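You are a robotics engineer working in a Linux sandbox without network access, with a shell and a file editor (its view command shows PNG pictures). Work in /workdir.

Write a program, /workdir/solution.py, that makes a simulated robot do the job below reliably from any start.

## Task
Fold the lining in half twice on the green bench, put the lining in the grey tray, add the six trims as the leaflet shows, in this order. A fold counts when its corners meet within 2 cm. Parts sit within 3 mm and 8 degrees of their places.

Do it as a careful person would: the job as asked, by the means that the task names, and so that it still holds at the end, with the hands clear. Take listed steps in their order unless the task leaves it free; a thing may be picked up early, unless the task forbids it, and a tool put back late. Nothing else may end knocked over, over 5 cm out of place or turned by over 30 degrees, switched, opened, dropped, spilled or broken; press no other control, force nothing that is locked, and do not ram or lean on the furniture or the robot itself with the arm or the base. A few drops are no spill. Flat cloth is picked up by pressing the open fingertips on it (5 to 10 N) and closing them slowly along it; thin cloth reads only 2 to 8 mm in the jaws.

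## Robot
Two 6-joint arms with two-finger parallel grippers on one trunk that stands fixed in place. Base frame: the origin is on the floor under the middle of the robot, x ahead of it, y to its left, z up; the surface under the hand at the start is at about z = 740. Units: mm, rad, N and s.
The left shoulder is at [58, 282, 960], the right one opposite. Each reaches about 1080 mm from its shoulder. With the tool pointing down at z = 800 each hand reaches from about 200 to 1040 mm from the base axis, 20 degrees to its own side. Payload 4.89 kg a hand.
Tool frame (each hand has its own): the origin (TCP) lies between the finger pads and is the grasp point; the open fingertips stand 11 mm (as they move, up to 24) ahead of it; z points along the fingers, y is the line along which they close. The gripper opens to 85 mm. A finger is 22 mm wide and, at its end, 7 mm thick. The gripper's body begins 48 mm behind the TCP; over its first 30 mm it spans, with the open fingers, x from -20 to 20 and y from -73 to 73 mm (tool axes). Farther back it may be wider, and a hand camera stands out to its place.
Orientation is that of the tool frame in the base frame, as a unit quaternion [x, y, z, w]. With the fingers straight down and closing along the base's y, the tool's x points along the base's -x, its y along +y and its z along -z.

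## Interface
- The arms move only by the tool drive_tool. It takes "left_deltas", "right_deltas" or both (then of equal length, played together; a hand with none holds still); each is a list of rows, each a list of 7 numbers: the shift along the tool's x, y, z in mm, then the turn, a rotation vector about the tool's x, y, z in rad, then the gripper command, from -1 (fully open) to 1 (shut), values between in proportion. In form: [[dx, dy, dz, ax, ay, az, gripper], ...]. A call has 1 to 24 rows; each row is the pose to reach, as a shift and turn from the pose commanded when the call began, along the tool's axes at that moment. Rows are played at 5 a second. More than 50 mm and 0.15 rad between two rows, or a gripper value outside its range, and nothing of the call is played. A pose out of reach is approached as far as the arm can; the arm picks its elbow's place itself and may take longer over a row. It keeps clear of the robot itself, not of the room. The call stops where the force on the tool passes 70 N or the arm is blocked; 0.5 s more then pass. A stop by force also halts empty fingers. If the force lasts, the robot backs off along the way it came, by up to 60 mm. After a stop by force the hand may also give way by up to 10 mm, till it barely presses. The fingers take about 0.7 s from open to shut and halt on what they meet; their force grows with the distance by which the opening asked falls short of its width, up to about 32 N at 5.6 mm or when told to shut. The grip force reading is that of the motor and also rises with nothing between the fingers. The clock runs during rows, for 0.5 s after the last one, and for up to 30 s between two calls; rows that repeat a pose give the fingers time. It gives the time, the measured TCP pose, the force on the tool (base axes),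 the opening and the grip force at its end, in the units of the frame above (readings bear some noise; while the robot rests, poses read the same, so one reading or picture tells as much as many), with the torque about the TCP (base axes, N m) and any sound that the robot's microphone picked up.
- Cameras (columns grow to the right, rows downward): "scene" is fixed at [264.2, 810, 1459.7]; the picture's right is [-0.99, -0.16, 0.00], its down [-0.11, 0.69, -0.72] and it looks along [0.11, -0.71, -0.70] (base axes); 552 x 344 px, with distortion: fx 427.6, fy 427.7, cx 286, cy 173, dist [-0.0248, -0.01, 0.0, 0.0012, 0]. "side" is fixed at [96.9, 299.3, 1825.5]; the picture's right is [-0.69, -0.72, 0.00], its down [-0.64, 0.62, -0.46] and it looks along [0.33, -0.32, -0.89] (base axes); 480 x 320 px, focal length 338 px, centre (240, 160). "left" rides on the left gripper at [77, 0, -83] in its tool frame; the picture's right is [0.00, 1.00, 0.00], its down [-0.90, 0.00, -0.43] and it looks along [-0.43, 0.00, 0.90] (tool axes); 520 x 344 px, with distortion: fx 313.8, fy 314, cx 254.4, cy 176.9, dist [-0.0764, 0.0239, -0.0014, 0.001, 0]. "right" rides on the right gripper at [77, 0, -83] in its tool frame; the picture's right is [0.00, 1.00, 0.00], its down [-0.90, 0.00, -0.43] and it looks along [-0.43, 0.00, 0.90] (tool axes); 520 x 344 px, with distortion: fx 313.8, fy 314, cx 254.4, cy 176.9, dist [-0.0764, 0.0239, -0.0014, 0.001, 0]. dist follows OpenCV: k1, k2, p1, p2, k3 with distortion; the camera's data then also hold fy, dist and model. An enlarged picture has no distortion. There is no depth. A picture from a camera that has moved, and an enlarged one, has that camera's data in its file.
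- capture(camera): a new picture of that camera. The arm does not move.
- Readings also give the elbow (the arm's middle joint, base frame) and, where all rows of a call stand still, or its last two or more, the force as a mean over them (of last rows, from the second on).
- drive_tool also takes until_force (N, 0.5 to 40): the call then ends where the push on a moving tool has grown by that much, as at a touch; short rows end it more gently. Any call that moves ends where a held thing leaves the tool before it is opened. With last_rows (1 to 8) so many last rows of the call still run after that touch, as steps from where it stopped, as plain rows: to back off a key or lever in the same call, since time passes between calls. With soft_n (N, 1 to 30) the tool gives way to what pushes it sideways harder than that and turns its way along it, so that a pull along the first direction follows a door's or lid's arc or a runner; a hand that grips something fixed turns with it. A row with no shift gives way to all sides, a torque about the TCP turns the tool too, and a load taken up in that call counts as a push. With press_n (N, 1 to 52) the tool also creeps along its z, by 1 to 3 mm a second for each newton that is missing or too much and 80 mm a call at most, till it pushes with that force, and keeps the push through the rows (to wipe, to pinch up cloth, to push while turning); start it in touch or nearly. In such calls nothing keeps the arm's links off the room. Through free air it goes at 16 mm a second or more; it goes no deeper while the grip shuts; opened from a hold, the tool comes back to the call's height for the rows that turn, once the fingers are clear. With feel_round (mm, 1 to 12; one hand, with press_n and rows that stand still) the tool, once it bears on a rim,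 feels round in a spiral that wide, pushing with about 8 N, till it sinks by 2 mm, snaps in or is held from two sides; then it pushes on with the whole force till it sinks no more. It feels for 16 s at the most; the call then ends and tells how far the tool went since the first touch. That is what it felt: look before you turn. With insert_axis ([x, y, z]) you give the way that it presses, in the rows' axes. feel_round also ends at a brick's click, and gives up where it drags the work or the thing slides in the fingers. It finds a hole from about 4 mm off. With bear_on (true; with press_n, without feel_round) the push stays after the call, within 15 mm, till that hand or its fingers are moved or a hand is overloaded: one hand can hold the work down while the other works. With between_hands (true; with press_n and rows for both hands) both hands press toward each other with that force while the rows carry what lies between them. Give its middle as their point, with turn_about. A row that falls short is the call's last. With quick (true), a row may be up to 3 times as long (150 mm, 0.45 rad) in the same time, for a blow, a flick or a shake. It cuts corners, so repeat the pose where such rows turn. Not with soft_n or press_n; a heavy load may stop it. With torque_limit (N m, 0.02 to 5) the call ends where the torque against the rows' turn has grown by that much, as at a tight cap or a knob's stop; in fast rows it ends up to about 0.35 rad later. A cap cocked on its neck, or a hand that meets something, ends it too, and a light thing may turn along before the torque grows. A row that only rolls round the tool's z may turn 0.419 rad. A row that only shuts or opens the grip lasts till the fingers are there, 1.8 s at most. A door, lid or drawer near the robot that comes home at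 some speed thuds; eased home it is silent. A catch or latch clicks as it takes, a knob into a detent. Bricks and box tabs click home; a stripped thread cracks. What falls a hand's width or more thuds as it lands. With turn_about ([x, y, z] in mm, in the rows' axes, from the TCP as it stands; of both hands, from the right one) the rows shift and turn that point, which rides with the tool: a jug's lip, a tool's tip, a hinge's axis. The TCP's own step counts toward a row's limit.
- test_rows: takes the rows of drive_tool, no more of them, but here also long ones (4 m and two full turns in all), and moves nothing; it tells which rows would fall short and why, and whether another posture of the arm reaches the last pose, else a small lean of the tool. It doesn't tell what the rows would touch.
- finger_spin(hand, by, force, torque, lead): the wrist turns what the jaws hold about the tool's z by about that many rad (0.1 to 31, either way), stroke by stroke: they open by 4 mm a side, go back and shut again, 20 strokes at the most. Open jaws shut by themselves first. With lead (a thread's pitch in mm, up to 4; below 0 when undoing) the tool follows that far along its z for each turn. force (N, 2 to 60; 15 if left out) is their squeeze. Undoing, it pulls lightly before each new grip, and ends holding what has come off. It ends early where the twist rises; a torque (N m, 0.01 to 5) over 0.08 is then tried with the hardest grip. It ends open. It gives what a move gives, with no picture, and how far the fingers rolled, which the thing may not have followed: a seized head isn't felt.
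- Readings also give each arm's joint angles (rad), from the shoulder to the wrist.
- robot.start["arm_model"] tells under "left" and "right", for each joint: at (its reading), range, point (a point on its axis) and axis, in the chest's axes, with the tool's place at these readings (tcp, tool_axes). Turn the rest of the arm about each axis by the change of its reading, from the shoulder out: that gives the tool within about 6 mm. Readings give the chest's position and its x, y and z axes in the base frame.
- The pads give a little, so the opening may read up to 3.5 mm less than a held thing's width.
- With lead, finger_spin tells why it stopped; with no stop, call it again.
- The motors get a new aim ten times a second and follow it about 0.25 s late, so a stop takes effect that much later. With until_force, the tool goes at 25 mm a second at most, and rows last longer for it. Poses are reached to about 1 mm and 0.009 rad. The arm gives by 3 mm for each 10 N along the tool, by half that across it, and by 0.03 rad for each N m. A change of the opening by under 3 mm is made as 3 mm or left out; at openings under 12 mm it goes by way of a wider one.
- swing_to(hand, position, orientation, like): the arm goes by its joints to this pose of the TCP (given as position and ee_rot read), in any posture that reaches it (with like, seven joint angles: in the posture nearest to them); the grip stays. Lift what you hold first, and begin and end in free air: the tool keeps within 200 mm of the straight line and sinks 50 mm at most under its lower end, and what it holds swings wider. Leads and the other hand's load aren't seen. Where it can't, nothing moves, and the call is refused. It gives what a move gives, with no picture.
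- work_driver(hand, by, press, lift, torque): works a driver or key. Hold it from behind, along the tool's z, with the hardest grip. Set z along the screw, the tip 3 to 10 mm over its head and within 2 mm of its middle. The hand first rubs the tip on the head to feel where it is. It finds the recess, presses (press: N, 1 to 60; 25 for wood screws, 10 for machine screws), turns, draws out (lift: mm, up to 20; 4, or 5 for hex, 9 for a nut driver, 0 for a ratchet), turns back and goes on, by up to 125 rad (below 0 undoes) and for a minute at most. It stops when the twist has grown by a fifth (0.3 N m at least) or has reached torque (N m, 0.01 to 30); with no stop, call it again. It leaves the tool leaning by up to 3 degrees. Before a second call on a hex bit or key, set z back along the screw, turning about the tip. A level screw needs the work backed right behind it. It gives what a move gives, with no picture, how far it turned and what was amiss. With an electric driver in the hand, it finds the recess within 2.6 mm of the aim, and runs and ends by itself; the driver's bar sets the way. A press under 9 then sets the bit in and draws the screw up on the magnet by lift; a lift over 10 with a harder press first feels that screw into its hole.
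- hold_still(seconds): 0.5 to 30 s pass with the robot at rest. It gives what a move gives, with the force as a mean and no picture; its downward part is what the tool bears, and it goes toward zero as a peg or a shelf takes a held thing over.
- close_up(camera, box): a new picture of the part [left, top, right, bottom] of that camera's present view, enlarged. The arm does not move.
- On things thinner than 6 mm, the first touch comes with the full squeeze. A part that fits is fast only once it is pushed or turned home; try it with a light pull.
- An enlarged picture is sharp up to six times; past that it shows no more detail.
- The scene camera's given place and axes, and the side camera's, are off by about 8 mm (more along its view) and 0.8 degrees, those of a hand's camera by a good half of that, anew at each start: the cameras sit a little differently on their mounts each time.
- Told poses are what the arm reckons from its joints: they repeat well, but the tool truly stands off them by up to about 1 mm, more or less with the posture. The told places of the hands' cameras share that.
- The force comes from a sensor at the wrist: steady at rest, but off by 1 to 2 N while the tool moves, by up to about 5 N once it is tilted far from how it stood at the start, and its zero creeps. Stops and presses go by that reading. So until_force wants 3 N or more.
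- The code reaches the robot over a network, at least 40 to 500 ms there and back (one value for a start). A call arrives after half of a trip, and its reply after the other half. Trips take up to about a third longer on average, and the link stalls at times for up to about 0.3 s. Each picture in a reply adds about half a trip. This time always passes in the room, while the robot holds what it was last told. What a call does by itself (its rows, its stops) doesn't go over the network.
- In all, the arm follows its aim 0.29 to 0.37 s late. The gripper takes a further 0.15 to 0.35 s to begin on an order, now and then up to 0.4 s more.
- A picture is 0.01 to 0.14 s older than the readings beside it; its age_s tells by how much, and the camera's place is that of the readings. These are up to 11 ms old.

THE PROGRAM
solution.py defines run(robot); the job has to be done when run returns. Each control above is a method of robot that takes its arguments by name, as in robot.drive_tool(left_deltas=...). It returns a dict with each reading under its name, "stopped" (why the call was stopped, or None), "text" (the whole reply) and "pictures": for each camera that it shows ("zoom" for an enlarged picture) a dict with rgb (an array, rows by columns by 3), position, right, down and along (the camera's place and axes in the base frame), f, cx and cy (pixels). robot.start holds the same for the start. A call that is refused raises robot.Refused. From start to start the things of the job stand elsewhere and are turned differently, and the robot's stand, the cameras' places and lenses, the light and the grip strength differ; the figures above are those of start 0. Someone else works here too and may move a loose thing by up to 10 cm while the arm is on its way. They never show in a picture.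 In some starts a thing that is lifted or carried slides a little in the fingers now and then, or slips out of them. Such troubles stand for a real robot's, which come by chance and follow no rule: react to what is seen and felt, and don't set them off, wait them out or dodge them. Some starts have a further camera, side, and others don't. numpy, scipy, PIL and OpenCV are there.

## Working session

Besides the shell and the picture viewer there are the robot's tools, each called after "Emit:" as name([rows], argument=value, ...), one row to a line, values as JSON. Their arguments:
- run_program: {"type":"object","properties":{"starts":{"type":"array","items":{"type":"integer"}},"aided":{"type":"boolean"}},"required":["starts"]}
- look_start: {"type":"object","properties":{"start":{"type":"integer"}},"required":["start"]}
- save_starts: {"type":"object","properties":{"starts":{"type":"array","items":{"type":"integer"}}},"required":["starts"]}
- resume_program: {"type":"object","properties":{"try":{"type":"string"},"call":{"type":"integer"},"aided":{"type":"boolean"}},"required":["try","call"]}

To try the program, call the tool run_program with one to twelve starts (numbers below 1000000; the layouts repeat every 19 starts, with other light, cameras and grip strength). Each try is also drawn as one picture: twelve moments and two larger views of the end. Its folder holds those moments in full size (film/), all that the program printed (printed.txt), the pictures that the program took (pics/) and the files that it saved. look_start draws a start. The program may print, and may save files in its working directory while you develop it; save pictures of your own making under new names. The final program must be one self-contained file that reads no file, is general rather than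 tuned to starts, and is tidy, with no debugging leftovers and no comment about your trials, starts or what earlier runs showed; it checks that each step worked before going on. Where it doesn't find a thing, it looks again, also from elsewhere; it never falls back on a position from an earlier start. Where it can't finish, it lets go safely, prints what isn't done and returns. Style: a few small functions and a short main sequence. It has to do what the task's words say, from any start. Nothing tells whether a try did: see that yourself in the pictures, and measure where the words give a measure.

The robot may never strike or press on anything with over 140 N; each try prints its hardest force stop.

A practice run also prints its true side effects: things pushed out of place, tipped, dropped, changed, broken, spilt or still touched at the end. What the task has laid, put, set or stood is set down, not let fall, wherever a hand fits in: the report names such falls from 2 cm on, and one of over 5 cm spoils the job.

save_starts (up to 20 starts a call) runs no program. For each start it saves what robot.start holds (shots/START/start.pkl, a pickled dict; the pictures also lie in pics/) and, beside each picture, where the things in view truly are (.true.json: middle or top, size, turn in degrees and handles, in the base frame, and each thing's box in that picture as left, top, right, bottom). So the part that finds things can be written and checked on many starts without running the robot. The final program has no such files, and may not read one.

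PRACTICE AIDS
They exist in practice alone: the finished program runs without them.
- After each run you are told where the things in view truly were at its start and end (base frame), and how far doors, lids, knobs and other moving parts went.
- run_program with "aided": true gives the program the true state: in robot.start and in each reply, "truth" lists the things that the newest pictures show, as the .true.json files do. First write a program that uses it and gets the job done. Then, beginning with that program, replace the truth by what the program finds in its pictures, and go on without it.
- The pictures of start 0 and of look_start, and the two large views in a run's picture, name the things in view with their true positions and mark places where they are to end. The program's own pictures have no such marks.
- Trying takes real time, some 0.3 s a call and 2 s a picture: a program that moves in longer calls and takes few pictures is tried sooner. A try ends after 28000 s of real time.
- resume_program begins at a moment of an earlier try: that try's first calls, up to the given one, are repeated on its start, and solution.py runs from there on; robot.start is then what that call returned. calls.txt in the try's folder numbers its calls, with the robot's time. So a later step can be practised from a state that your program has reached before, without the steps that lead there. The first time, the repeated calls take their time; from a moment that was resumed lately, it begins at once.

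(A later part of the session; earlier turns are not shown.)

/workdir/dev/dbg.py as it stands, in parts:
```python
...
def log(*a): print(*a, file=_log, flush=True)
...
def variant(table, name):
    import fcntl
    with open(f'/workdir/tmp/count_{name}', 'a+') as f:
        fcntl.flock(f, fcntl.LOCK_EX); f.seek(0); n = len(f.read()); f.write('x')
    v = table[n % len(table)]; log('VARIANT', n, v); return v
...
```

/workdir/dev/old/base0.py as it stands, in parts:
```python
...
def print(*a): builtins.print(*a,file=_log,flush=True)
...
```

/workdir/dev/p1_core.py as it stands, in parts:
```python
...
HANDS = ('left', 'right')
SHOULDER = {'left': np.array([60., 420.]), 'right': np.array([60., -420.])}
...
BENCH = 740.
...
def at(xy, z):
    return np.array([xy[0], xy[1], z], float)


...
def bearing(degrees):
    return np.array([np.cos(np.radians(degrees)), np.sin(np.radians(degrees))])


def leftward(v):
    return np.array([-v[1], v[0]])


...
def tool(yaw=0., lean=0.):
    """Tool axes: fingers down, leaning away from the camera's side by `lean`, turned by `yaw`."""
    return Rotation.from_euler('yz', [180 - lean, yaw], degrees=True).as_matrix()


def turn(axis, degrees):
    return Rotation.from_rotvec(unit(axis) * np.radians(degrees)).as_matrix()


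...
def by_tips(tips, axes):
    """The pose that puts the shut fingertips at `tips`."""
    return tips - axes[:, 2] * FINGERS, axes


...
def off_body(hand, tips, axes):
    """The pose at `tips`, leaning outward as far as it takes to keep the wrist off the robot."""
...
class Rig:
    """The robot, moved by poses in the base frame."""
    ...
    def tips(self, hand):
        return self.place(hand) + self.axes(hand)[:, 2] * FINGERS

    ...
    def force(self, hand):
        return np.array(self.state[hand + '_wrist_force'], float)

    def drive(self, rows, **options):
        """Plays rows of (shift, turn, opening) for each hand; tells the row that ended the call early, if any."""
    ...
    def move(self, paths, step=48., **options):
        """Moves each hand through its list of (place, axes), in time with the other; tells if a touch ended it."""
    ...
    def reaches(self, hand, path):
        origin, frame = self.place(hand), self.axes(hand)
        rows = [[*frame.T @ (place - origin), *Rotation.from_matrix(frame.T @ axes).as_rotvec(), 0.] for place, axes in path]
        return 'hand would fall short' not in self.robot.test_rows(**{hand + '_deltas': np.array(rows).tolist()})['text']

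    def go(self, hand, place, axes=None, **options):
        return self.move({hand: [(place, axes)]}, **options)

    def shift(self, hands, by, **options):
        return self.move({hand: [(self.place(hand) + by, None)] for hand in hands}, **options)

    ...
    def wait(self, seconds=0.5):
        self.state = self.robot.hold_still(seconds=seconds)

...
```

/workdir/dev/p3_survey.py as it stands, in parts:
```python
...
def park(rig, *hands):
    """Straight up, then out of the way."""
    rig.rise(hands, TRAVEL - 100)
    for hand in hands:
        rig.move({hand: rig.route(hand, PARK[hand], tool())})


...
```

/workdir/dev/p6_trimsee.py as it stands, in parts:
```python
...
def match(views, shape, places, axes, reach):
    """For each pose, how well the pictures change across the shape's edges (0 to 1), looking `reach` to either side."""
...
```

```bash
cd /workdir; cat > tmp/t.py <<'EOF'
import re,glob,numpy as np
rows=[]
for f in sorted(glob.glob('runs/061_*/log.txt')):
    txt=open(f).read().replace('\n [',' [').split('\n')
    pend=None;legs=[]
    for l in txt:
        if '_pull ' in l and '->' in l:
            nums=re.findall(r'-?\d+\.?\d*',l.split('->')[-1]); pend=np.array(nums[:4],float); legs=[]; c0=int(re.match(r'\[(\d+)-',l).group(1))
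        elif 'NOTE leg' in l: legs.append(float(re.search(r'F(-?[\d.]+)',l).group(1)))
        elif '!call' in l and 'limit' in l and pend is not None:
            rows.append((np.hypot(pend[0]-60,pend[1]+420),np.hypot(pend[2]-60,pend[3]+420),'STOP',int(l.split()[1])-c0,legs,re.search(r'row (\d+)',l).group(1) if 'row' in l else '',f[9:17],pend)); pend=None
        elif '] slide ' in l and pend is not None:
            m=re.match(r'\[(\d+)-(\d+)',l); rows.append((np.hypot(pend[0]-60,pend[1]+420),np.hypot(pend[2]-60,pend[3]+420),'ok',int(m.group(2))-int(m.group(1)),legs,'',f[9:17],pend)); pend=None
for r in sorted(rows,key=lambda r:r[0]): print(int(r[0]),int(r[1]),*r[2:7],r[7].astype(int))
EOF
python3 tmp/t.py
```

```text
233 227 STOP 12 [] 2 start456 [ 264 -307  230 -269]
237 222 STOP 7 [] 2 start456 [ 264 -299  224 -269]
244 222 STOP 15 [] 2 start467 [ 292 -344  249 -302]
245 223 STOP 6 [] 2 start467 [ 295 -349  252 -307]
247 373 STOP 7 [] 2 start456 [ 273 -294  273 -114]
249 376 STOP 7 [] 2 start456 [ 274 -292  276 -112]
258 393 STOP 10 [] 2 start456 [ 275 -277  286  -98]
258 312 STOP 9 [] 2 start463 [ 318 -408  339 -279]
258 312 STOP 21 [] 2 start463 [ 318 -416  337 -277]
259 318 STOP 7 [] 2 start463 [ 318 -402  343 -275]
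259 310 STOP 7 [] 2 start463 [ 319 -426  336 -277]
260 397 STOP 7 [] 2 start456 [ 274 -272  287  -93]
260 221 ok 7 [4.7]  start462 [ 315 -468  281 -432]
260 398 STOP 7 [] 2 start456 [ 274 -271  287  -92]
260 310 STOP 7 [] 2 start463 [ 319 -439  331 -269]
261 310 STOP 25 [] 2 start463 [ 318 -381  327 -262]
261 314 STOP 8 [] 2 start463 [ 320 -393  326 -253]
262 313 STOP 12 [] 2 start463 [ 317 -368  329 -258]
263 303 STOP 15 [] 2 start463 [ 320 -454  326 -274]
263 224 ok 7 [3.9]  start463 [ 321 -451  284 -417]
264 222 STOP 23 [] 2 start463 [ 320 -464  282 -431]
265 406 STOP 9 [] 2 start456 [ 274 -264  290  -85]
269 414 STOP 8 [] 2 start456 [ 274 -258  295  -79]
273 422 STOP 8 [] 2 start456 [ 273 -249  298  -71]
276 427 STOP 13 [] 2 start456 [ 274 -245  302  -67]
279 433 STOP 7 [] 2 start456 [ 273 -239  304  -62]
283 238 STOP 9 [] 2 start461 [ 330 -505  268 -536]
283 312 STOP 13 [] 2 start462 [ 343 -435  342 -285]
284 244 STOP 7 [] 2 start465 [ 310 -286  253 -270]
284 440 STOP 7 [] 2 start456 [ 274 -233  308  -56]
284 306 STOP 8 [] 2 start462 [ 344 -408  331 -278]
284 245 STOP 16 [] 2 start465 [ 309 -283  251 -267]
284 326 STOP 18 [] 2 start462 [ 344 -421  350 -271]
285 310 STOP 9 [] 2 start462 [ 344 -397  336 -277]
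286 313 STOP 18 [] 2 start462 [ 344 -387  339 -277]
286 311 STOP 8 [] 2 start462 [ 345 -391  339 -281]
287 313 STOP 8 [] 2 start462 [ 344 -379  340 -279]
288 299 STOP 24 [4.2] 2 start462 [ 343 -365  328 -287]
288 447 STOP 11 [] 2 start456 [ 274 -226  311  -49]
289 258 STOP 14 [] 2 start465 [ 315 -283  268 -266]
291 277 ok 8 [1.4]  start461 [ 322 -293  286 -259]
302 271 STOP 14 [] 2 start464 [ 358 -367  318 -337]
313 234 ok 21 [8.4, 6.5]  start456 [ 372 -447  287 -477]
338 359 STOP 9 [] 2 start458 [ 386 -332  315 -167]
338 288 STOP 9 [2.5] 2 start464 [ 398 -404  345 -376]
338 302 STOP 16 [] 2 start461 [ 394 -477  355 -487]
339 303 STOP 24 [] 2 start461 [ 395 -475  356 -484]
341 306 STOP 9 [] 2 start460 [ 375 -551  309 -597]
342 364 STOP 8 [] 2 start458 [ 391 -335  323 -168]
342 249 ok 10 [6.1, 6.2]  start461 [ 402 -441  305 -465]
346 322 STOP 9 [] 2 start460 [ 381 -550  323 -606]
347 306 STOP 9 [] 2 start465 [ 403 -473  350 -519]
348 384 STOP 10 [8.9] 2 start458 [ 407 -388  362 -183]
348 298 STOP 15 [] 2 start462 [ 388 -537  340 -524]
348 408 STOP 13 [] 2 start467 [ 387 -300  343 -125]
348 403 STOP 9 [] 2 start467 [ 385 -294  332 -122]
348 299 ok 9 [11.8]  start462 [ 389 -533  341 -522]
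349 388 STOP 9 [] 2 start458 [ 407 -384  363 -178]
349 377 STOP 6 [] 2 start458 [ 407 -378  348 -176]
349 405 STOP 35 [-6.7] 2 start467 [ 382 -285  326 -114]
352 410 STOP 8 [] 2 start467 [ 391 -298  345 -124]
354 428 STOP 13 [] 2 start467 [ 396 -309  367 -121]
356 315 STOP 8 [] 2 start459 [ 416 -422  374 -394]
357 315 STOP 7 [] 2 start459 [ 417 -419  374 -393]
357 288 STOP 9 [] 2 start466 [ 411 -483  335 -507]
357 315 STOP 9 [] 1 start459 [ 417 -410  371 -372]
357 315 STOP 10 [] 2 start459 [ 417 -422  371 -369]
359 304 STOP 9 [] 2 start466 [ 410 -497  345 -523]
361 309 STOP 7 [] 2 start459 [ 420 -438  369 -408]
362 373 STOP 20 [] 2 start460 [ 415 -488  410 -548]
364 379 STOP 9 [] 2 start460 [ 415 -502  411 -561]
364 338 STOP 10 [] 2 start464 [ 386 -583  336 -616]
367 439 STOP 9 [] 2 start460 [ 415 -515  473 -570]
370 434 STOP 18 [11.9] 2 start460 [ 414 -529  464 -577]
372 315 STOP 9 [] 2 start464 [ 413 -538  339 -567]
374 566 STOP 9 [] 1 start460 [ 429 -485  601 -586]
374 354 STOP 14 [] 2 start457 [ 421 -321  387 -285]
377 355 STOP 14 [] 2 start457 [ 422 -316  387 -280]
377 575 STOP 54 [0.8, -1.5] 3 start460 [ 429 -495  618 -561]
378 335 ok 11 [5.6, 4.7]  start458 [ 423 -526  358 -572]
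378 336 STOP 12 [5.3] 2 start464 [ 414 -554  352 -587]
379 363 STOP 8 [] 2 start466 [ 421 -306  394 -277]
379 360 STOP 18 [] 2 start466 [ 422 -307  388 -270]
380 364 ok 9 [2.5]  start466 [ 421 -302  393 -273]
380 364 STOP 8 [] 2 start466 [ 420 -299  392 -270]
381 364 STOP 7 [] 2 start466 [ 423 -303  390 -265]
381 363 STOP 10 [] 2 start466 [ 424 -305  390 -268]
383 504 STOP 8 [] 2 start466 [ 428 -314  481 -142]
383 498 STOP 7 [] 2 start457 [ 430 -320  477 -146]
384 297 STOP 15 [17.9] 2 start464 [ 444 -432  353 -370]
384 281 STOP 18 [] 2 start464 [ 444 -440  320 -525]
387 509 STOP 16 [] 2 start457 [ 431 -310  484 -138]
387 271 STOP 9 [] 2 start464 [ 447 -436  320 -496]
387 373 STOP 9 [] 2 start463 [ 358 -667  307 -699]
389 515 STOP 7 [] 2 start457 [ 432 -304  488 -133]
394 525 ok 24 [8.4, 8.6, 4.4, 8.7]  start457 [ 432 -291  493 -122]
401 611 ok 14 [5.6, 1.8, 9.0, 8.3]  start463 [ 406 -623  594 -716]
406 602 STOP 41 [-0.1] 3 start465 [ 465 -443  657 -499]
408 605 STOP 39 [-0.5] 2 start465 [ 468 -443  661 -496]
409 554 ok 29 [10.0, 7.3, 7.1, 6.6]  start467 [ 469 -415  602 -537]
410 598 ok 38 [7.0, 7.6, 7.3, 7.3]  start465 [ 469 -443  653 -491]
411 443 STOP 8 [] 2 start464 [ 471 -443  466 -243]
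412 452 ok 55 [4.6, 4.4, 17.6, 17.3]  start464 [ 472 -428  478 -248]
423 399 ok 19 [13.9]  start466 [ 469 -312  433 -278]
424 351 ok 16 [7.5, 5.8]  start462 [ 427 -632  328 -647]
426 580 ok 17 [12.8, 6.5, 8.7]  start461 [ 393 -153  481  -20]
429 342 ok 19 [7.9, 5.9]  start457 [ 483 -493  393 -496]
432 600 ok 31 [14.5, 3.2, 7.9, 7.0]  start460 [ 481 -513  640 -574]
439 579 ok 18 [12.0, 6.7, 6.6, 5.8]  start456 [ 498 -390  632 -510]
450 627 ok 13 [2.4, 7.1, 7.5, 6.7]  start458 [ 508 -461  673 -556]
458 509 ok 14 [2.5, 6.4]  start456 [ 498 -286  530 -224]
458 390 ok 11 [5.1, 8.1]  start459 [ 497 -556  413 -587]
475 425 ok 41 [10.5, 5.0, 17.3]  start461 [ 493 -226  388 -150]
480 599 ok 14 [5.8, 6.9, 6.3, 5.8]  start461 [ 540 -424  639 -574]
481 479 ok 15 [8.1, 7.2, 7.7]  start456 [ 537 -479  502 -604]
483 608 ok 13 [5.7, 6.3, 5.6, 4.3]  start466 [ 539 -480  628 -636]
484 521 ok 11 [7.7, 7.6]  start465 [ 523 -278  522 -178]
484 515 ok 11 [6.0, 5.2]  start458 [ 528 -296  537 -226]
485 517 ok 12 [8.6, 5.8]  start458 [ 539 -340  545 -241]
485 510 ok 10 [6.1, 5.2]  start467 [ 527 -287  524 -207]
488 398 ok 39 [13.9, 6.0, 6.9]  start459 [ 545 -358  440 -300]
494 449 ok 17 [7.7, 7.6, 5.6, 5.4]  start460 [ 531 -271  410 -138]
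498 560 ok 12 [5.2, 7.3]  start461 [ 549 -323  601 -276]
499 528 ok 11 [4.5, 5.3]  start463 [ 557 -467  587 -392]
502 534 ok 9 [5.6]  start462 [ 561 -405  592 -380]
503 499 ok 11 [6.6, 5.7]  start460 [ 555 -326  533 -260]
506 702 ok 13 [7.8, 8.2, 7.6, 6.2]  start462 [ 544 -565  718 -664]
506 481 ok 30 [5.8, 2.9, 9.2, 6.1]  start459 [ 565 -453  484 -646]
519 640 ok 11 [7.9, 6.4, 5.7]  start464 [ 577 -470  685 -559]
525 615 ok 14 [4.7, 7.6]  start457 [ 489 -116  555  -55]
529 563 ok 10 [8.6]  start461 [ 577 -534  605 -563]
531 680 ok 14 [4.9, 8.2, 8.0, 7.6]  start456 [ 587 -350  739 -446]
542 691 ok 13 [3.9, 7.5, 6.1]  start461 [ 586 -289  743 -318]
548 692 ok 13 [6.5, 6.9, 6.8, 7.4]  start457 [ 605 -475  720 -626]
551 729 ok 14 [7.5, 7.8, 7.5, 7.4]  start459 [ 604 -505  766 -605]
589 629 ok 10 [7.0]  start463 [ 606 -641  642 -658]
598 637 ok 10 [7.1]  start462 [ 606 -662  640 -683]
598 647 ok 11 [4.8, 6.2]  start457 [ 657 -383  700 -328]
613 747 ok 12 [7.7, 6.8, 5.0]  start464 [ 649 -586  799 -529]
620 687 ok 12 [6.3, 5.8]  start466 [ 679 -379  744 -353]
623 753 ok 12 [6.3, 6.4, 5.1]  start459 [ 683 -399  812 -388]
```

```bash
cd /workdir; for r in 053 054 055 056 057; do echo run $r $(ls -d runs/${r}_* | wc -l) slides $(cat runs/${r}_*/log.txt | grep -c '\] slide ') stops $(cat runs/${r}_*/log.txt | grep -c 'passed its limit'); done; grep -h -A1 'passed its limit' runs/05[3457]_*/log.txt | cut -c1-200; grep -h 'NOTE pressed' runs/057_*/log.txt | cut -c1-170 | head -40; ls runs/057_start*/ | head -20; tail -5 runs/057_start400/calls.txt 2>/dev/null
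```

```text
run 053 11 slides 48 stops 0
run 054 12 slides 169 stops 1
run 055 12 slides 112 stops 4
run 056 1 slides 0 stops 4
run 057 12 slides 198 stops 20
    !call 60 drive_tool [('press_n', 7)] stopped=stopped in row 7 (right hand): the force on the tool passed its limit at 70 []
slide FAILED a hand met something
--
    !call 123 drive_tool [('press_n', 7)] stopped=stopped in row 8 (right hand): the force on the tool passed its limit at 70 []
slide FAILED a hand met something
--
    !call 136 drive_tool [('press_n', 7)] stopped=stopped in row 7 (right hand): the force on the tool passed its limit at 70 []
slide FAILED a hand met something
--
    !call 54 drive_tool [('press_n', 7)] stopped=stopped in row 7 (right hand): the force on the tool passed its limit at 70 []
slide FAILED a hand met something
--
    !call 139 drive_tool [('press_n', 7)] stopped=stopped in row 8 (right hand): the force on the tool passed its limit at 70 []
slide FAILED a hand met something
--
    !call 342 drive_tool [('press_n', 5)] stopped=stopped in row 5 (left hand): the force on the tool passed its limit at 70  []
smooth_top FAILED a hand met something
--
    !call 114 drive_tool [('press_n', 7)] stopped=stopped in row 9 (right hand): the force on the tool passed its limit at 70 []
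slide FAILED a hand met something
--
    !call 124 drive_tool [('press_n', 7)] stopped=stopped in row 10 (right hand): the force on the tool passed its limit at 7 []
slide FAILED a hand met something
--
    !call 133 drive_tool [('press_n', 7)] stopped=stopped in row 5 (right hand): the force on the tool passed its limit at 70 []
slide FAILED a hand met something
--
    !call 117 drive_tool [('press_n', 7)] stopped=stopped in row 20 (right hand): the force on the tool passed its limit at 7 []
slide FAILED a hand met something
--
    !call 127 drive_tool [('press_n', 7)] stopped=stopped in row 6 (right hand): the force on the tool passed its limit at 70 []
slide FAILED a hand met something
--
    !call 137 drive_tool [('press_n', 7)] stopped=stopped in row 7 (right hand): the force on the tool passed its limit at 70 []
slide FAILED a hand met something
--
    !call 147 drive_tool [('press_n', 7)] stopped=stopped in row 7 (right hand): the force on the tool passed its limit at 70 []
slide FAILED a hand met something
--
    !call 97 drive_tool [] stopped=stopped in row 1 (right hand): the force on the tool passed its limit at 70 []
slide FAILED a hand met something
--
    !call 221 drive_tool [('press_n', 5)] stopped=stopped in row 5 (left hand): the force on the tool passed its limit at 70  []
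smooth_top FAILED a hand met something
--
    !call 343 drive_tool [('press_n', 7)] stopped=stopped in row 7 (right hand): the force on the tool passed its limit at 70 []
slide FAILED a hand met something
--
    !call 346 drive_tool [('press_n', 7)] stopped=stopped in row 9 (right hand): the force on the tool passed its limit at 70 []
slide FAILED a hand met something
--
    !call 218 drive_tool [('press_n', 10)] stopped=stopped in row 16 (right hand): the force on the tool passed its limit at 7 []
pinch FAILED a hand met something
--
    !call 232 drive_tool [('press_n', 10)] stopped=stopped in row 11 (right hand): the force on the tool passed its limit at 7 []
pinch FAILED a hand met something
--
    !call 245 drive_tool [('press_n', 10)] stopped=stopped in row 16 (right hand): the force on the tool passed its limit at 7 []
pinch FAILED a hand met something
--
    !call 294 drive_tool [('press_n', 10)] stopped=stopped in row 13 (right hand): the force on the tool passed its limit at 7 []
pinch FAILED a hand met something
--
    !call 308 drive_tool [('press_n', 10)] stopped=stopped in row 11 (right hand): the force on the tool passed its limit at 7 []
pinch FAILED a hand met something
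--
    !call 337 drive_tool [('press_n', 7)] stopped=stopped in row 5 (right hand): the force on the tool passed its limit at 70 []
slide FAILED a hand met something
--
    !call 365 drive_tool [('press_n', 7)] stopped=stopped in row 8 (right hand): the force on the tool passed its limit at 70 []
slide FAILED a hand met something
--
    !call 496 drive_tool [('press_n', 7)] stopped=stopped in row 8 (right hand): the force on the tool passed its limit at 70 []
slide FAILED a hand met something
  NOTE pressed l[ 541.1 -267.3  766.2] F[-0.3 -0.1  7.9] g1.9/33.1 r[ 488.6 -547.8  765.2] F[0.4 0.4 1.6] g1.9/32.1
  NOTE pressed l[ 451.4  379.  1081.4] F[-0.3  0.1 -0.1] g24.4/0.1 r[ 488.  -224.5  765.9] F[-1.2 -0.5 10.4] g1.9/32.8
  NOTE pressed l[ 388.2 -161.5  765.8] F[ 1.  -1.5  6.2] g1.9/32.8 r[ 580.  -373.1  765.2] F[0.9 1.5 7.4] g1.9/33.1
  NOTE pressed l[411.2 -81.4 766.3] F[-0.5  2.4  7.5] g3.1/32.6 r[ 450.3 -419.6 1080.2] F[0.6 0.5 0.2] g84.8/0.1
  NOTE pressed l[ 450.4  379.9 1080.6] F[-0.8 -0.1  0.2] g85.1/0.1 r[ 351.8 -568.2  765.8] F[1.1 0.3 7.1] g2.0/38.1
  NOTE pressed l[ 451.3 -281.2  765.5] F[ 0.1 -1.   6.2] g2.0/37.6 r[ 392.2 -558.6  765.3] F[-0.1  0.5  6.9] g2.0/37.9
  NOTE pressed l[ 398.3 -117.8  765.7] F[-1.5  1.2  8. ] g4.5/10.5 r[ 450.5 -420.4 1080.6] F[0.6 0.4 0. ] g85.1/0.1
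  NOTE pressed l[ 420.6 -212.   765.6] F[ 0.3 -1.   6.1] g2.0/29.6 r[ 370.4 -491.8  765.1] F[-9.   8.5 51.2] g2.0/29.1
  NOTE pressed l[ 451.   379.7 1081.2] F[-0.1 -0.5  0.3] g20.4/0.0 r[ 468.9 -144.6  766.8] F[-0.3  0.6  6.9] g1.3/29.3
  NOTE pressed l[ 393.9 -180.6  765.7] F[-0.8  0.9  6.3] g2.0/15.3 r[ 536.8 -428.4  765.3] F[-1.7  0.3 11.1] g2.0/21.0
  NOTE pressed l[ 460.9 -103.8  766. ] F[0.3 2.2 6.9] g12.7/22.9 r[ 449.5 -419.7 1079.6] F[ 0.   0.8 -0.5] g85.3/0.1
  NOTE pressed l[ 453.9 -340.1  765.2] F[-0.9  1.3  9.2] g1.9/15.7 r[ 375.  -613.1  765.4] F[-0.2 -0.4  3.8] g1.9/11.6
  NOTE pressed l[ 450.9  379.2 1080.3] F[ 0.  -0.3  0.1] g24.5/0.1 r[ 488.8 -272.6  765.7] F[-0.3  0.9  6.2] g1.9/35.1
  NOTE pressed l[ 459.3 -309.8  764.9] F[ 0.7 -0.6  3.6] g2.0/33.5 r[ 369.4 -580.7  765.6] F[ -2.2   3.  -11.3] g2.0/34.2
  NOTE pressed l[ 390.5 -140.4  765.4] F[-0.8  2.   8.6] g3.2/34.0 r[ 449.7 -419.6 1080.4] F[ 0.2 -0.1 -0.1] g85.2/0.1
  NOTE pressed l[ 404.4 -200.3  764.8] F[ 1.4 -0.5  6.1] g1.9/40.9 r[ 473.5 -477.7  765. ] F[-9.7  4.3 42.7] g1.9/41.0
  NOTE pressed l[400.3 -87.8 765.4] F[0.9 1.2 5.3] g2.4/40.8 r[ 451.4 -420.2 1079.3] F[0.2 0.  0.2] g85.1/0.2
  NOTE pressed l[ 392.2 -201.3  765.3] F[0.4 0.  6. ] g2.1/31.2 r[ 565.3 -428.9  765.3] F[0.9 1.1 6.4] g2.1/30.5
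  NOTE pressed l[396.5 -90.7 765.5] F[-1.7  1.7  7.5] g4.8/5.8 r[ 451.2 -420.  1080.9] F[0.2 0.5 0.2] g85.1/0.0
  NOTE pressed l[ 536.5 -257.2  766.1] F[-0.1  0.6  6.1] g2.1/41.6 r[ 434.7 -525.6  765.4] F[ 0.6 -0.3  1.3] g2.1/41.5
  NOTE pressed l[382.6 -93.8 766.2] F[-0.9  1.7  7.1] g4.4/10.4 r[ 449.6 -419.4 1079.9] F[-0.3  0.1 -0.2] g85.1/0.1
  NOTE pressed l[ 449.4  379.7 1080.2] F[ 0.1 -0.4 -0.1] g29.9/0.0 r[432.3 171.2 772.8] F[ 0.6 -0.5  6.7] g2.1/12.8
  NOTE pressed l[ 402.5 -103.1  766. ] F[ 1.8 -0.3  6.6] g2.1/42.0 r[ 593.4 -312.2  765. ] F[-0.3  0.1  7.4] g2.1/41.8
  NOTE pressed l[401.4 -85.7 766.1] F[0.1 1.9 5.9] g2.1/14.1 r[ 449.7 -419.1 1079.6] F[ 0.3  0.9 -0.3] g85.1/0.0
  NOTE pressed l[ 454.7 -288.9  764.4] F[ 0.1 -0.6  6.9] g2.1/34.2 r[ 597.2 -531.3  765.3] F[ 0.4 -0.8  6.5] g2.1/33.8
  NOTE pressed l[380.8 -98.8 765.3] F[-0.2  2.3  7.3] g2.9/33.8 r[ 449.9 -419.8 1081.3] F[0.  0.2 0.4] g85.1/0.1
  NOTE pressed l[ 555.1 -235.1  765.7] F[ 0.4 -0.4  6.4] g2.0/19.9 r[ 430.6 -489.   766. ] F[-0.1 -0.5  1.5] g2.0/20.1
  NOTE pressed l[ 449.6  379.7 1080.6] F[-0.1  0.3 -0.3] g23.5/0.1 r[ 499.1 -223.9  765.9] F[-1.4 -0.3  6.1] g2.0/20.0
  NOTE pressed l[ 449.6  379.8 1080.6] F[0.4 0.1 0.2] g23.5/0.0 r[ 604.2 -319.1  765.8] F[0.1 1.1 7.4] g1.7/19.5
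  NOTE pressed l[ 449.6  379.6 1080.6] F[-0.1 -0.1  0.3] g23.5/0.1 r[ 458.4 -303.9  765.7] F[-0.3  0.9  6.4] g2.0/9.9
  NOTE pressed l[ 449.1  380.3 1079.3] F[0.1 0.1 0.1] g85.1/0.0 r[ 304.4 -308.1  767.1] F[ 1.1 -0.8  7. ] g7.6/14.6
  NOTE pressed l[ 449.1  380.3 1079.2] F[ 0.4 -0.1 -0.2] g85.1/0.1 r[ 355.1 -378.6  766. ] F[ 2.1 -0.6  0.8] g0.0/22.7
  NOTE pressed l[ 448.8  380.4 1079.3] F[ 0.2  0.6 -0.8] g85.1/0.1 r[ 354.3 -379.9  765.4] F[-1.3 -0.2 -1.6] g0.0/22.5
  NOTE pressed l[ 448.7  380.6 1079.7] F[-0.7  0.1  0.4] g85.1/0.1 r[ 354.2 -378.7  765.4] F[ 0.6 -1.1  3.4] g0.0/6.8
  NOTE pressed l[ 449.   380.5 1079.4] F[ 0.3  0.1 -0.5] g85.1/0.0 r[ 334.3 -379.5  765.4] F[-1.2  0.5  0.6] g0.0/22.7
  NOTE pressed l[ 448.9  380.5 1079.5] F[-0.6  0.9  0.3] g85.1/0.0 r[ 333.4 -379.7  765.4] F[-3.2  2.4 32.7] g0.0/9.0
  NOTE pressed l[ 449.2  380.5 1079.3] F[ 0.8 -0.5 -0.8] g85.1/0.0 r[ 334.  -380.1  766.1] F[ 1.7 -0.1  1.3] g0.0/22.1
  NOTE pressed l[ 449.2  380.4 1079.4] F[-0.3  0.  -0.1] g85.1/0.1 r[ 312.2 -398.7  766. ] F[-1.1  0.5  0.6] g0.0/22.8
  NOTE pressed l[ 448.9  380.6 1079.5] F[-0.1  1.2 -0.7] g85.1/0.0 r[ 311.9 -398.5  765.7] F[ 1.5  1.1 17.9] g0.0/22.1
  NOTE pressed l[ 449.   380.6 1079.5] F[-0.2  0.2  0.2] g85.1/0.0 r[ 312.  -397.9  766.1] F[-0.4  1.6 21.8] g0.0/22.8
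runs/057_start381/:
calls.txt
film
film.png
keep.pkl
log.txt
pics
printed.txt
s001_l.pkl
s001_l.png
s002_l.pkl
s002_l.png
s003_l.pkl
s003_l.png
s004_l.pkl
s004_l.png
s005_l.pkl
s005_l.png
s006_l.pkl
s006_l.png
```

```bash
cd /workdir; cat > dev/e53.py <<'EOF'
def run(robot):
    v = variant([dict(r=r) for r in (260, 300, 340, 380, 260, 320)], 'e53')
    rig = Rig(robot); park(rig, *HANDS)
    out = bearing(42); xy = SHOULDER['right'] + v['r'] * out
    side = at(leftward(out), 0)
    first = True
    for name, axis, lean, opening, yaw in [('none', side, 0, 0, 42), ('in', side, 20, 0, 42), ('in', side, 35, 0, 42), ('in', side, 50, 0, 42), ('tan+', at(out, 0), 25, 0, 42), ('tan-', at(out, 0), -25, 0, 42),
                                    ('tan+', at(out, 0), 40, 0, 42), ('tan-', at(out, 0), -40, 0, 42), ('none', side, 0, 60, 42), ('in', side, 20, 42, 42), ('in', side, 20, 0, 132), ('in', side, 20, 60, 132)]:
        axes = turn(axis, lean) @ tool(yaw)
        try:
            rig.opening['right'] = opening
            pose = off_body('right', at(xy, BENCH), axes)[1]
            if not rig.reaches('right', [by_tips(at(xy, BENCH + 20), pose)]): log('unreach', name, lean); continue
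            rig.move({'right': [by_tips(at(xy, BENCH + h), pose) for h in (120, 40)]}); rig.wait(); zero = rig.force('right')
            rig.go('right', *by_tips(at(xy, BENCH + 10), pose), step=10)
            rig.go('right', *by_tips(at(xy, BENCH - 25), pose), step=2, until_force=4)
            F = [rig.force('right')[2] - zero[2]]
            try:
                rig.drive({'right': [[0] * 6 + [opening]] * 12}, press_n=7); F.append(rig.force('right')[2] - zero[2])
                if first: log(rig.state['text']); first = False
                for _ in range(6):
                    rig.drive({'right': [[0] * 6 + [opening]]}); F.append(rig.force('right')[2] - zero[2])
            except Failed: F.append(99)
            log('TEST', v['r'], name, lean, 'op', opening, 'yaw', yaw, 'true lean', round(np.degrees(np.arccos(-pose[2, 2]))), np.array(F), 'z', rig.tips('right')[2].round(1))
            rig.shift(['right'], 100 * Z)
        except Failed as e: log('FAILED', name, lean, e); rig.shift(['right'], 100 * Z)
EOF
dev/mk e53
```

```text
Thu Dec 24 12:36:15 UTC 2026
checked 1511 lines DUPLICATES set()
```

Emit:
run_program(starts=[0,19,38,57], aided=true)

```text
start 0: the program ran to its end; ended at 202 s after 158 calls; force stops 0; side effects: none; picture: runs/062_start0/film.png
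truly, at the start (base frame, mm): lining middle [407.0, -355.0, 753.0], its own corners [[380.0, -401.0, 741.0], [317.0, -346.0, 741.0], [361.0, -203.0, 741.0], [522.0, -417.0, 741.0]], 38% lying open; green bench top [620.0, 125.0, 740.0], turned 90.0 degrees; grey tray top [360.0, 170.0, 746.0], turned -90.0 degrees; small webbing roll middle [540.0, 433.0, 761.0], turned -9.0 degrees; small thread cone middle [466.0, 446.0, 788.0], turned -84.0 degrees; zip tape roll middle [418.0, 368.0, 764.0], turned -84.0 degrees; wound bobbin middle [406.0, 421.0, 755.0], turned 35.0 degrees; wound bobbin middle [357.0, 361.0, 755.0], turned -50.0 degrees; strap buckle middle [247.0, 392.0, 755.0], turned 75.0 degrees; tray leaflet middle [690.0, -10.0, 873.0], turned -90.0 degrees; grey tray middle [420.0, 170.0, 774.0], turned -90.0 degrees; trims board middle [400.0, 401.0, 747.0], turned -84.0 degrees; roll of pouch cloth middle [854.0, -400.0, 782.0], turned -180.0 degrees
truly, at the end (base frame, mm): lining middle [407.0, -355.0, 753.0], its own corners [[380.0, -401.0, 741.0], [317.0, -346.0, 741.0], [361.0, -203.0, 741.0], [522.0, -417.0, 741.0]], 38% lying open; green bench top [620.0, 125.0, 740.0], turned 90.0 degrees; grey tray top [360.0, 170.0, 746.0], turned -90.0 degrees; small webbing roll middle [540.0, 433.0, 761.0], turned -9.0 degrees; small thread cone middle [466.0, 446.0, 788.0], turned -84.0 degrees; zip tape roll middle [418.0, 368.0, 764.0], turned -84.0 degrees; wound bobbin middle [406.0, 421.0, 755.0], turned 35.0 degrees; wound bobbin middle [357.0, 361.0, 755.0], turned -50.0 degrees; strap buckle middle [247.0, 392.0, 755.0], turned 75.0 degrees; trims board middle [400.0, 401.0, 747.0], turned -84.0 degrees; grey tray middle [420.0, 170.0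, 774.0], turned -90.0 degrees; tray leaflet middle [690.0, -10.0, 873.0], turned -90.0 degrees

start 19: the program ran to its end; ended at 212 s after 158 calls; force stops 0; side effects: none; picture: runs/062_start19/film.png
truly, at the start (base frame, mm): lining middle [407.0, -355.0, 753.0], its own corners [[380.0, -401.0, 741.0], [317.0, -346.0, 741.0], [362.0, -203.0, 741.0], [522.0, -416.0, 741.0]], 38% lying open; green bench top [620.0, 125.0, 740.0], turned 90.0 degrees; grey tray top [360.0, 170.0, 746.0], turned -90.0 degrees; small webbing roll middle [540.0, 433.0, 761.0], turned -9.0 degrees; small thread cone middle [465.0, 446.0, 788.0], turned -84.0 degrees; zip tape roll middle [418.0, 368.0, 764.0], turned -84.0 degrees; wound bobbin middle [406.0, 421.0, 755.0], turned 35.0 degrees; wound bobbin middle [357.0, 361.0, 755.0], turned -50.0 degrees; strap buckle middle [247.0, 392.0, 755.0], turned 75.0 degrees; tray leaflet middle [690.0, -10.0, 873.0], turned -90.0 degrees; trims board middle [399.0, 401.0, 747.0], turned -84.0 degrees; grey tray middle [420.0, 170.0, 774.0], turned -90.0 degrees; roll of pouch cloth middle [854.0, -400.0, 782.0], turned -180.0 degrees
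truly, at the end (base frame, mm): lining middle [407.0, -355.0, 753.0], its own corners [[380.0, -401.0, 741.0], [317.0, -346.0, 741.0], [362.0, -203.0, 741.0], [522.0, -416.0, 741.0]], 38% lying open; green bench top [620.0, 125.0, 740.0], turned 90.0 degrees; grey tray top [360.0, 170.0, 746.0], turned -90.0 degrees; small webbing roll middle [540.0, 433.0, 761.0], turned -9.0 degrees; small thread cone middle [465.0, 446.0, 788.0], turned -84.0 degrees; zip tape roll middle [418.0, 368.0, 764.0], turned -84.0 degrees; wound bobbin middle [406.0, 421.0, 755.0], turned 35.0 degrees; wound bobbin middle [357.0, 361.0, 755.0], turned -50.0 degrees; strap buckle middle [247.0, 392.0, 755.0], turned 75.0 degrees; trims board middle [399.0, 401.0, 747.0], turned -84.0 degrees; grey tray middle [420.0, 170.0, 774.0], turned -90.0 degrees; tray leaflet middle [690.0, -10.0, 873.0], turned -90.0 degrees

start 38: the program ran to its end; ended at 199 s after 158 calls; force stops 0; side effects: none; picture: runs/062_start38/film.png
truly, at the start (base frame, mm): lining middle [407.0, -355.0, 753.0], its own corners [[380.0, -401.0, 741.0], [317.0, -346.0, 741.0], [361.0, -203.0, 741.0], [522.0, -417.0, 741.0]], 38% lying open; green bench top [620.0, 125.0, 740.0], turned 90.0 degrees; grey tray top [360.0, 170.0, 746.0], turned -90.0 degrees; small webbing roll middle [540.0, 433.0, 761.0], turned -9.0 degrees; small thread cone middle [466.0, 446.0, 788.0], turned -84.0 degrees; zip tape roll middle [418.0, 368.0, 764.0], turned -84.0 degrees; wound bobbin middle [406.0, 421.0, 755.0], turned 35.0 degrees; wound bobbin middle [357.0, 361.0, 755.0], turned -50.0 degrees; strap buckle middle [247.0, 392.0, 755.0], turned 75.0 degrees; grey tray middle [420.0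, 170.0, 774.0], turned -90.0 degrees; tray leaflet middle [690.0, -10.0, 873.0], turned -90.0 degrees; trims board middle [400.0, 401.0, 747.0], turned -84.0 degrees
truly, at the end (base frame, mm): lining middle [407.0, -355.0, 753.0], its own corners [[380.0, -401.0, 741.0], [317.0, -346.0, 741.0], [361.0, -203.0, 741.0], [522.0, -417.0, 741.0]], 38% lying open; green bench top [620.0, 125.0, 740.0], turned 90.0 degrees; grey tray top [360.0, 170.0, 746.0], turned -90.0 degrees; small webbing roll middle [540.0, 433.0, 761.0], turned -9.0 degrees; small thread cone middle [466.0, 446.0, 788.0], turned -84.0 degrees; zip tape roll middle [418.0, 368.0, 764.0], turned -84.0 degrees; wound bobbin middle [406.0, 421.0, 755.0], turned 35.0 degrees; wound bobbin middle [357.0, 361.0, 755.0], turned -50.0 degrees; strap buckle middle [247.0, 392.0, 755.0], turned 75.0 degrees; trims board middle [400.0, 401.0, 747.0], turned -84.0 degrees; grey tray middle [420.0, 170.0, 774.0], turned -90.0 degrees

start 57: the program ran to its end; ended at 201 s after 158 calls; force stops 0; side effects: none; picture: runs/062_start57/film.png
truly, at the start (base frame, mm): lining middle [407.0, -355.0, 753.0], its own corners [[380.0, -401.0, 741.0], [317.0, -346.0, 741.0], [361.0, -203.0, 741.0], [522.0, -417.0, 741.0]], 38% lying open; green bench top [620.0, 125.0, 740.0], turned 90.0 degrees; grey tray top [360.0, 170.0, 746.0], turned -90.0 degrees; small webbing roll middle [540.0, 433.0, 761.0], turned -9.0 degrees; small thread cone middle [466.0, 446.0, 788.0], turned -84.0 degrees; zip tape roll middle [418.0, 368.0, 764.0], turned -84.0 degrees; wound bobbin middle [406.0, 421.0, 755.0], turned 35.0 degrees; wound bobbin middle [357.0, 361.0, 755.0], turned -50.0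 degrees; strap buckle middle [247.0, 392.0, 755.0], turned 75.0 degrees; grey tray middle [420.0, 170.0, 774.0], turned -90.0 degrees; tray leaflet middle [690.0, -10.0, 873.0], turned -90.0 degrees; trims board middle [400.0, 401.0, 747.0], turned -84.0 degrees; roll of pouch cloth middle [854.0, -400.0, 782.0], turned -180.0 degrees
truly, at the end (base frame, mm): lining middle [407.0, -355.0, 753.0], its own corners [[380.0, -401.0, 741.0], [317.0, -346.0, 741.0], [361.0, -203.0, 741.0], [522.0, -417.0, 741.0]], 38% lying open; green bench top [620.0, 125.0, 740.0], turned 90.0 degrees; grey tray top [360.0, 170.0, 746.0], turned -90.0 degrees; small webbing roll middle [540.0, 433.0, 761.0], turned -9.0 degrees; small thread cone middle [466.0, 446.0, 788.0], turned -84.0 degrees; zip tape roll middle [418.0, 368.0, 764.0], turned -84.0 degrees; wound bobbin middle [406.0, 421.0, 755.0], turned 35.0 degrees; wound bobbin middle [357.0, 361.0, 755.0], turned -50.0 degrees; strap buckle middle [247.0, 392.0, 755.0], turned 75.0 degrees; trims board middle [400.0, 401.0, 747.0], turned -84.0 degrees; grey tray middle [420.0, 170.0, 774.0], turned -90.0 degrees; tray leaflet middle [690.0, -10.0, 873.0], turned -90.0 degrees
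```

```bash
cd /workdir; for d in runs/062_*; do grep -v '!call' $d/log.txt | cut -c1-200; done
```

```text
VARIANT 1 {'r': 300}
clock: 14.1
left_position: [450.0, 379.4, 1079.5]
left_ee_rot: [0.0, 1.0, 0.0, 0.0]
left_wrist_force: [-0.1, -0.3, -0.3]
left_mean force: [-0.05, -0.24, -0.29]
left_ft_torque: [0.03, -0.01, 0.0]
left_finger_gap: 85.3
left_grip_force: 0.0
left_joint angles: [-0.246, -0.288, 0.0, 1.977, 1.688, 1.571, -0.244]
left_elbow: [-56.0, 383.9, 1366.8]
right_position: [283.1, -219.7, 763.6]
right_ee_rot: [-0.359, 0.933, -0.001, 0.0]
right_wrist_force: [-0.7, -0.2, 7.2]
right_mean force: [-0.89, -0.29, 7.09]
right_ft_torque: [-0.04, 0.1, -0.01]
right_finger_gap: 0.0
right_grip_force: 25.4
right_joint angles: [0.271, 0.133, 0.0, 2.719, 2.852, 1.573, -0.464]
right_elbow: [111.9, -398.1, 1381.1]
right joints allow a turn about the tool's z of: [3.491, -2.443]
chest position: [-0.1, 0.0, 960.1]
chest axes: [[1.0, 0.0, 0.0001], [0.0, 1.0, 0.0], [-0.0001, 0.0, 1.0]]
TEST 300 none 0 op 0 yaw 42 true lean 0 [2.  6.8 6.9 6.9 6.7 6.7 6.8 7. ] z 739.6
TEST 300 in 20 op 0 yaw 42 true lean 20 [0.3 6.8 6.5 6.3 6.4 6.5 6.2 6.4] z 743.4
TEST 300 in 35 op 0 yaw 42 true lean 35 [0.6 6.5 6.4 6.7 6.8 7.  6.6 6.6] z 746.0
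TEST 300 in 50 op 0 yaw 42 true lean 50 [0.8 7.3 7.  7.2 7.2 7.3 7.2 7. ] z 748.0
TEST 300 tan+ 25 op 0 yaw 42 true lean 25 [0.7 7.1 7.2 7.2 7.3 7.1 7.2 7. ] z 741.2
TEST 300 tan- -25 op 0 yaw 42 true lean 25 [0.6 6.6 6.5 6.5 6.5 6.3 6.7 6.5] z 741.5
TEST 300 tan+ 40 op 0 yaw 42 true lean 40 [0.3 7.3 7.  7.3 7.5 7.3 7.5 7.5] z 742.4
TEST 300 tan- -40 op 0 yaw 42 true lean 40 [0.7 6.1 6.3 6.3 6.4 6.1 6.4 6.3] z 742.7
TEST 300 none 0 op 60 yaw 42 true lean 0 [0.8 7.1 7.5 7.1 7.3 7.1 7.1 7.3] z 734.3
TEST 300 in 20 op 42 yaw 42 true lean 20 [0.6 5.9 5.9 5.9 5.7 5.9 5.7 6. ] z 741.7
TEST 300 in 20 op 0 yaw 132 true lean 20 [0.8 6.2 6.4 6.4 6.3 6.1 6.2 6.5] z 740.8
TEST 300 in 20 op 60 yaw 132 true lean 20 [0.7 7.4 7.5 7.6 7.6 7.7 7.8 7.8] z 745.3
VARIANT 2 {'r': 340}
clock: 14.3
left_position: [449.8, 379.8, 1079.6]
left_ee_rot: [0.0, 1.0, 0.0, 0.0]
left_wrist_force: [0.1, -0.2, 0.6]
left_mean force: [0.09, -0.32, 0.46]
left_ft_torque: [0.03, 0.0, 0.02]
left_finger_gap: 85.3
left_grip_force: 0.1
left_joint angles: [-0.246, -0.288, 0.0, 1.977, 1.689, 1.571, -0.246]
left_elbow: [-55.9, 384.0, 1367.2]
right_position: [313.3, -192.6, 763.8]
right_ee_rot: [-0.359, 0.933, 0.001, 0.001]
right_wrist_force: [-1.2, -1.0, 9.6]
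right_mean force: [-0.94, -0.81, 7.0]
right_ft_torque: [-0.02, 0.15, 0.01]
right_finger_gap: 0.0
right_grip_force: 30.2
right_joint angles: [0.325, 0.201, 0.0, 2.609, 2.812, 1.567, -0.41]
right_elbow: [138.1, -386.0, 1376.0]
right joints allow a turn about the tool's z of: [3.316, -2.618]
chest position: [0.0, 0.0, 960.0]
chest axes: [[1.0, 0.0, 0.0001], [0.0, 1.0, -0.0001], [-0.0001, 0.0001, 1.0]]
TEST 340 none 0 op 0 yaw 42 true lean 0 [-0.7  9.   8.8  8.6  8.9  8.9  8.8  8.6] z 739.8
TEST 340 in 20 op 0 yaw 42 true lean 20 [0.1 5.  5.4 5.  4.9 5.2 5.  5. ] z 743.6
TEST 340 in 35 op 0 yaw 42 true lean 35 [1.3 6.6 6.7 6.7 6.6 6.6 6.8 6.6] z 746.0
TEST 340 in 50 op 0 yaw 42 true lean 50 [1.3 7.2 7.2 7.1 7.3 7.1 7.3 7.3] z 748.2
TEST 340 tan+ 25 op 0 yaw 42 true lean 25 [1.6 6.4 6.5 6.4 6.4 6.5 6.3 6.4] z 741.7
TEST 340 tan- -25 op 0 yaw 42 true lean 25 [0.3 6.3 6.3 6.3 6.3 6.2 6.2 6.2] z 741.6
TEST 340 tan+ 40 op 0 yaw 42 true lean 40 [0.4 6.5 6.7 6.7 6.6 6.4 6.3 6.4] z 742.8
TEST 340 tan- -40 op 0 yaw 42 true lean 40 [0.9 6.3 6.4 5.9 6.  6.  6.1 6.3] z 742.6
TEST 340 none 0 op 60 yaw 42 true lean 0 [0.5 6.7 6.5 6.5 6.4 6.4 6.5 6.7] z 734.6
TEST 340 in 20 op 42 yaw 42 true lean 20 [1.2 6.5 6.7 6.7 6.5 6.7 6.5 6.6] z 742.0
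TEST 340 in 20 op 0 yaw 132 true lean 20 [0.6 6.1 6.4 6.4 6.1 6.3 6.2 6.4] z 741.3
TEST 340 in 20 op 60 yaw 132 true lean 20 [0.5 5.6 5.6 5.4 5.6 5.9 5.7 5.6] z 746.8
VARIANT 0 {'r': 260}
clock: 13.9
left_position: [449.9, 379.6, 1080.1]
left_ee_rot: [0.0, 1.0, 0.0, 0.0]
left_wrist_force: [0.8, 0.1, 0.0]
left_mean force: [0.62, 0.03, 0.09]
left_ft_torque: [0.0, 0.1, 0.0]
left_finger_gap: 85.1
left_grip_force: 0.0
left_joint angles: [-0.246, -0.29, 0.0, 1.976, 1.688, 1.571, -0.246]
left_elbow: [-56.0, 384.1, 1366.9]
right_position: [256.7, -246.3, 765.2]
right_ee_rot: [-0.358, 0.931, 0.026, -0.072]
right_wrist_force: [-2.1, -1.0, 7.5]
right_mean force: [-1.98, -0.88, 7.32]
right_ft_torque: [0.05, -0.08, 0.04]
right_finger_gap: 0.0
right_grip_force: 18.3
right_joint angles: [0.162, 0.04, 0.0, 2.728, 2.616, 1.548, -0.572]
right_elbow: [76.0, -410.2, 1385.2]
right joints allow a turn about the tool's z of: [3.491, -2.443]
chest position: [-0.1, 0.0, 960.1]
chest axes: [[1.0, 0.0, 0.0001], [0.0, 1.0, 0.0], [-0.0001, 0.0, 1.0]]
TEST 260 none 0 op 0 yaw 42 true lean 9 [0.9 7.7 7.7 7.7 7.6 7.6 7.7 7.6] z 741.5
TEST 260 in 20 op 0 yaw 42 true lean 20 [0.4 6.4 6.3 6.6 6.4 6.4 6.6 6.6] z 743.7
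TEST 260 in 35 op 0 yaw 42 true lean 35 [0.5 6.5 6.3 6.4 6.4 6.1 6.6 6.3] z 746.2
TEST 260 in 50 op 0 yaw 42 true lean 50 [0.9 7.6 7.7 7.5 7.4 7.4 7.4 7.4] z 748.4
TEST 260 tan+ 25 op 0 yaw 42 true lean 26 [0.6 7.9 8.  8.1 7.8 7.8 8.1 7.8] z 742.0
TEST 260 tan- -25 op 0 yaw 42 true lean 23 [0.8 7.1 7.1 7.  6.9 6.9 6.9 7. ] z 742.4
TEST 260 tan+ 40 op 0 yaw 42 true lean 40 [0.1 7.9 8.  7.9 8.1 8.1 8.  7.9] z 742.8
TEST 260 tan- -40 op 0 yaw 42 true lean 40 [0.5 6.7 7.1 6.9 6.9 6.9 6.8 6.8] z 743.1
TEST 260 none 0 op 60 yaw 42 true lean 9 [0.  7.4 7.6 7.5 7.5 7.3 7.2 7.2] z 739.1
TEST 260 in 20 op 42 yaw 42 true lean 20 [ 0.2 10.   9.7  9.6  9.8  9.7 10.   9.7] z 742.1
TEST 260 in 20 op 0 yaw 132 true lean 20 [0.6 6.7 6.9 6.9 6.8 6.7 6.7 6.8] z 741.4
TEST 260 in 20 op 60 yaw 132 true lean 20 [1.2 6.5 6.5 6.6 6.4 6.5 6.5 6.5] z 746.2
VARIANT 3 {'r': 380}
clock: 13.7
left_position: [450.0, 379.6, 1079.5]
left_ee_rot: [0.0, 1.0, 0.0, 0.0]
left_wrist_force: [0.0, 0.0, 0.3]
left_mean force: [0.15, -0.11, 0.09]
left_ft_torque: [0.01, 0.0, 0.0]
left_finger_gap: 85.0
left_grip_force: 0.0
left_joint angles: [-0.246, -0.288, 0.0, 1.976, 1.688, 1.571, -0.244]
left_elbow: [-54.9, 384.1, 1368.0]
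right_position: [342.5, -165.1, 763.9]
right_ee_rot: [-0.358, 0.934, 0.002, -0.001]
right_wrist_force: [-1.6, -1.0, 9.3]
right_mean force: [-1.01, -0.73, 7.02]
right_ft_torque: [-0.01, 0.03, 0.01]
right_finger_gap: 0.0
right_grip_force: 24.3
right_joint angles: [0.372, 0.265, 0.0, 2.498, 2.761, 1.567, -0.36]
right_elbow: [160.9, -373.0, 1370.2]
right joints allow a turn about the tool's z of: [3.316, -2.618]
chest position: [-0.0, 0.1, 959.9]
chest axes: [[1.0, 0.0, 0.0001], [0.0, 1.0, 0.0], [-0.0001, 0.0, 1.0]]
TEST 380 none 0 op 0 yaw 42 true lean 0 [0.1 8.8 8.7 8.7 8.9 8.8 8.5 8.8] z 739.9
TEST 380 in 20 op 0 yaw 42 true lean 20 [0.4 6.1 5.9 6.  6.  6.1 6.  6. ] z 743.4
TEST 380 in 35 op 0 yaw 42 true lean 35 [0.4 3.3 3.4 3.5 3.3 3.2 3.3 3.3] z 746.1
TEST 380 in 50 op 0 yaw 42 true lean 50 [0.9 3.2 3.  3.1 2.9 3.  3.1 3. ] z 748.0
TEST 380 tan+ 25 op 0 yaw 42 true lean 25 [1.  6.7 6.5 6.5 6.5 6.8 6.5 6.7] z 741.3
TEST 380 tan- -25 op 0 yaw 42 true lean 25 [0.1 5.6 5.8 5.6 5.7 5.8 5.8 5.6] z 741.3
TEST 380 tan+ 40 op 0 yaw 42 true lean 40 [0.8 3.6 3.6 3.3 3.4 3.2 3.2 3.4] z 742.6
TEST 380 tan- -40 op 0 yaw 42 true lean 40 [0.6 5.5 5.6 5.8 5.9 5.8 5.7 6. ] z 742.7
TEST 380 none 0 op 60 yaw 42 true lean 0 [0.2 6.3 6.3 6.4 6.3 6.2 6.3 6.4] z 734.6
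TEST 380 in 20 op 42 yaw 42 true lean 20 [0.7 5.8 5.9 5.9 5.9 6.  5.6 6. ] z 741.7
TEST 380 in 20 op 0 yaw 132 true lean 20 [0.  5.6 5.5 5.7 5.6 5.6 5.6 5.5] z 741.1
TEST 380 in 20 op 60 yaw 132 true lean 20 [1.6 5.8 5.8 5.8 5.8 5.7 5.9 5.6] z 745.9
```

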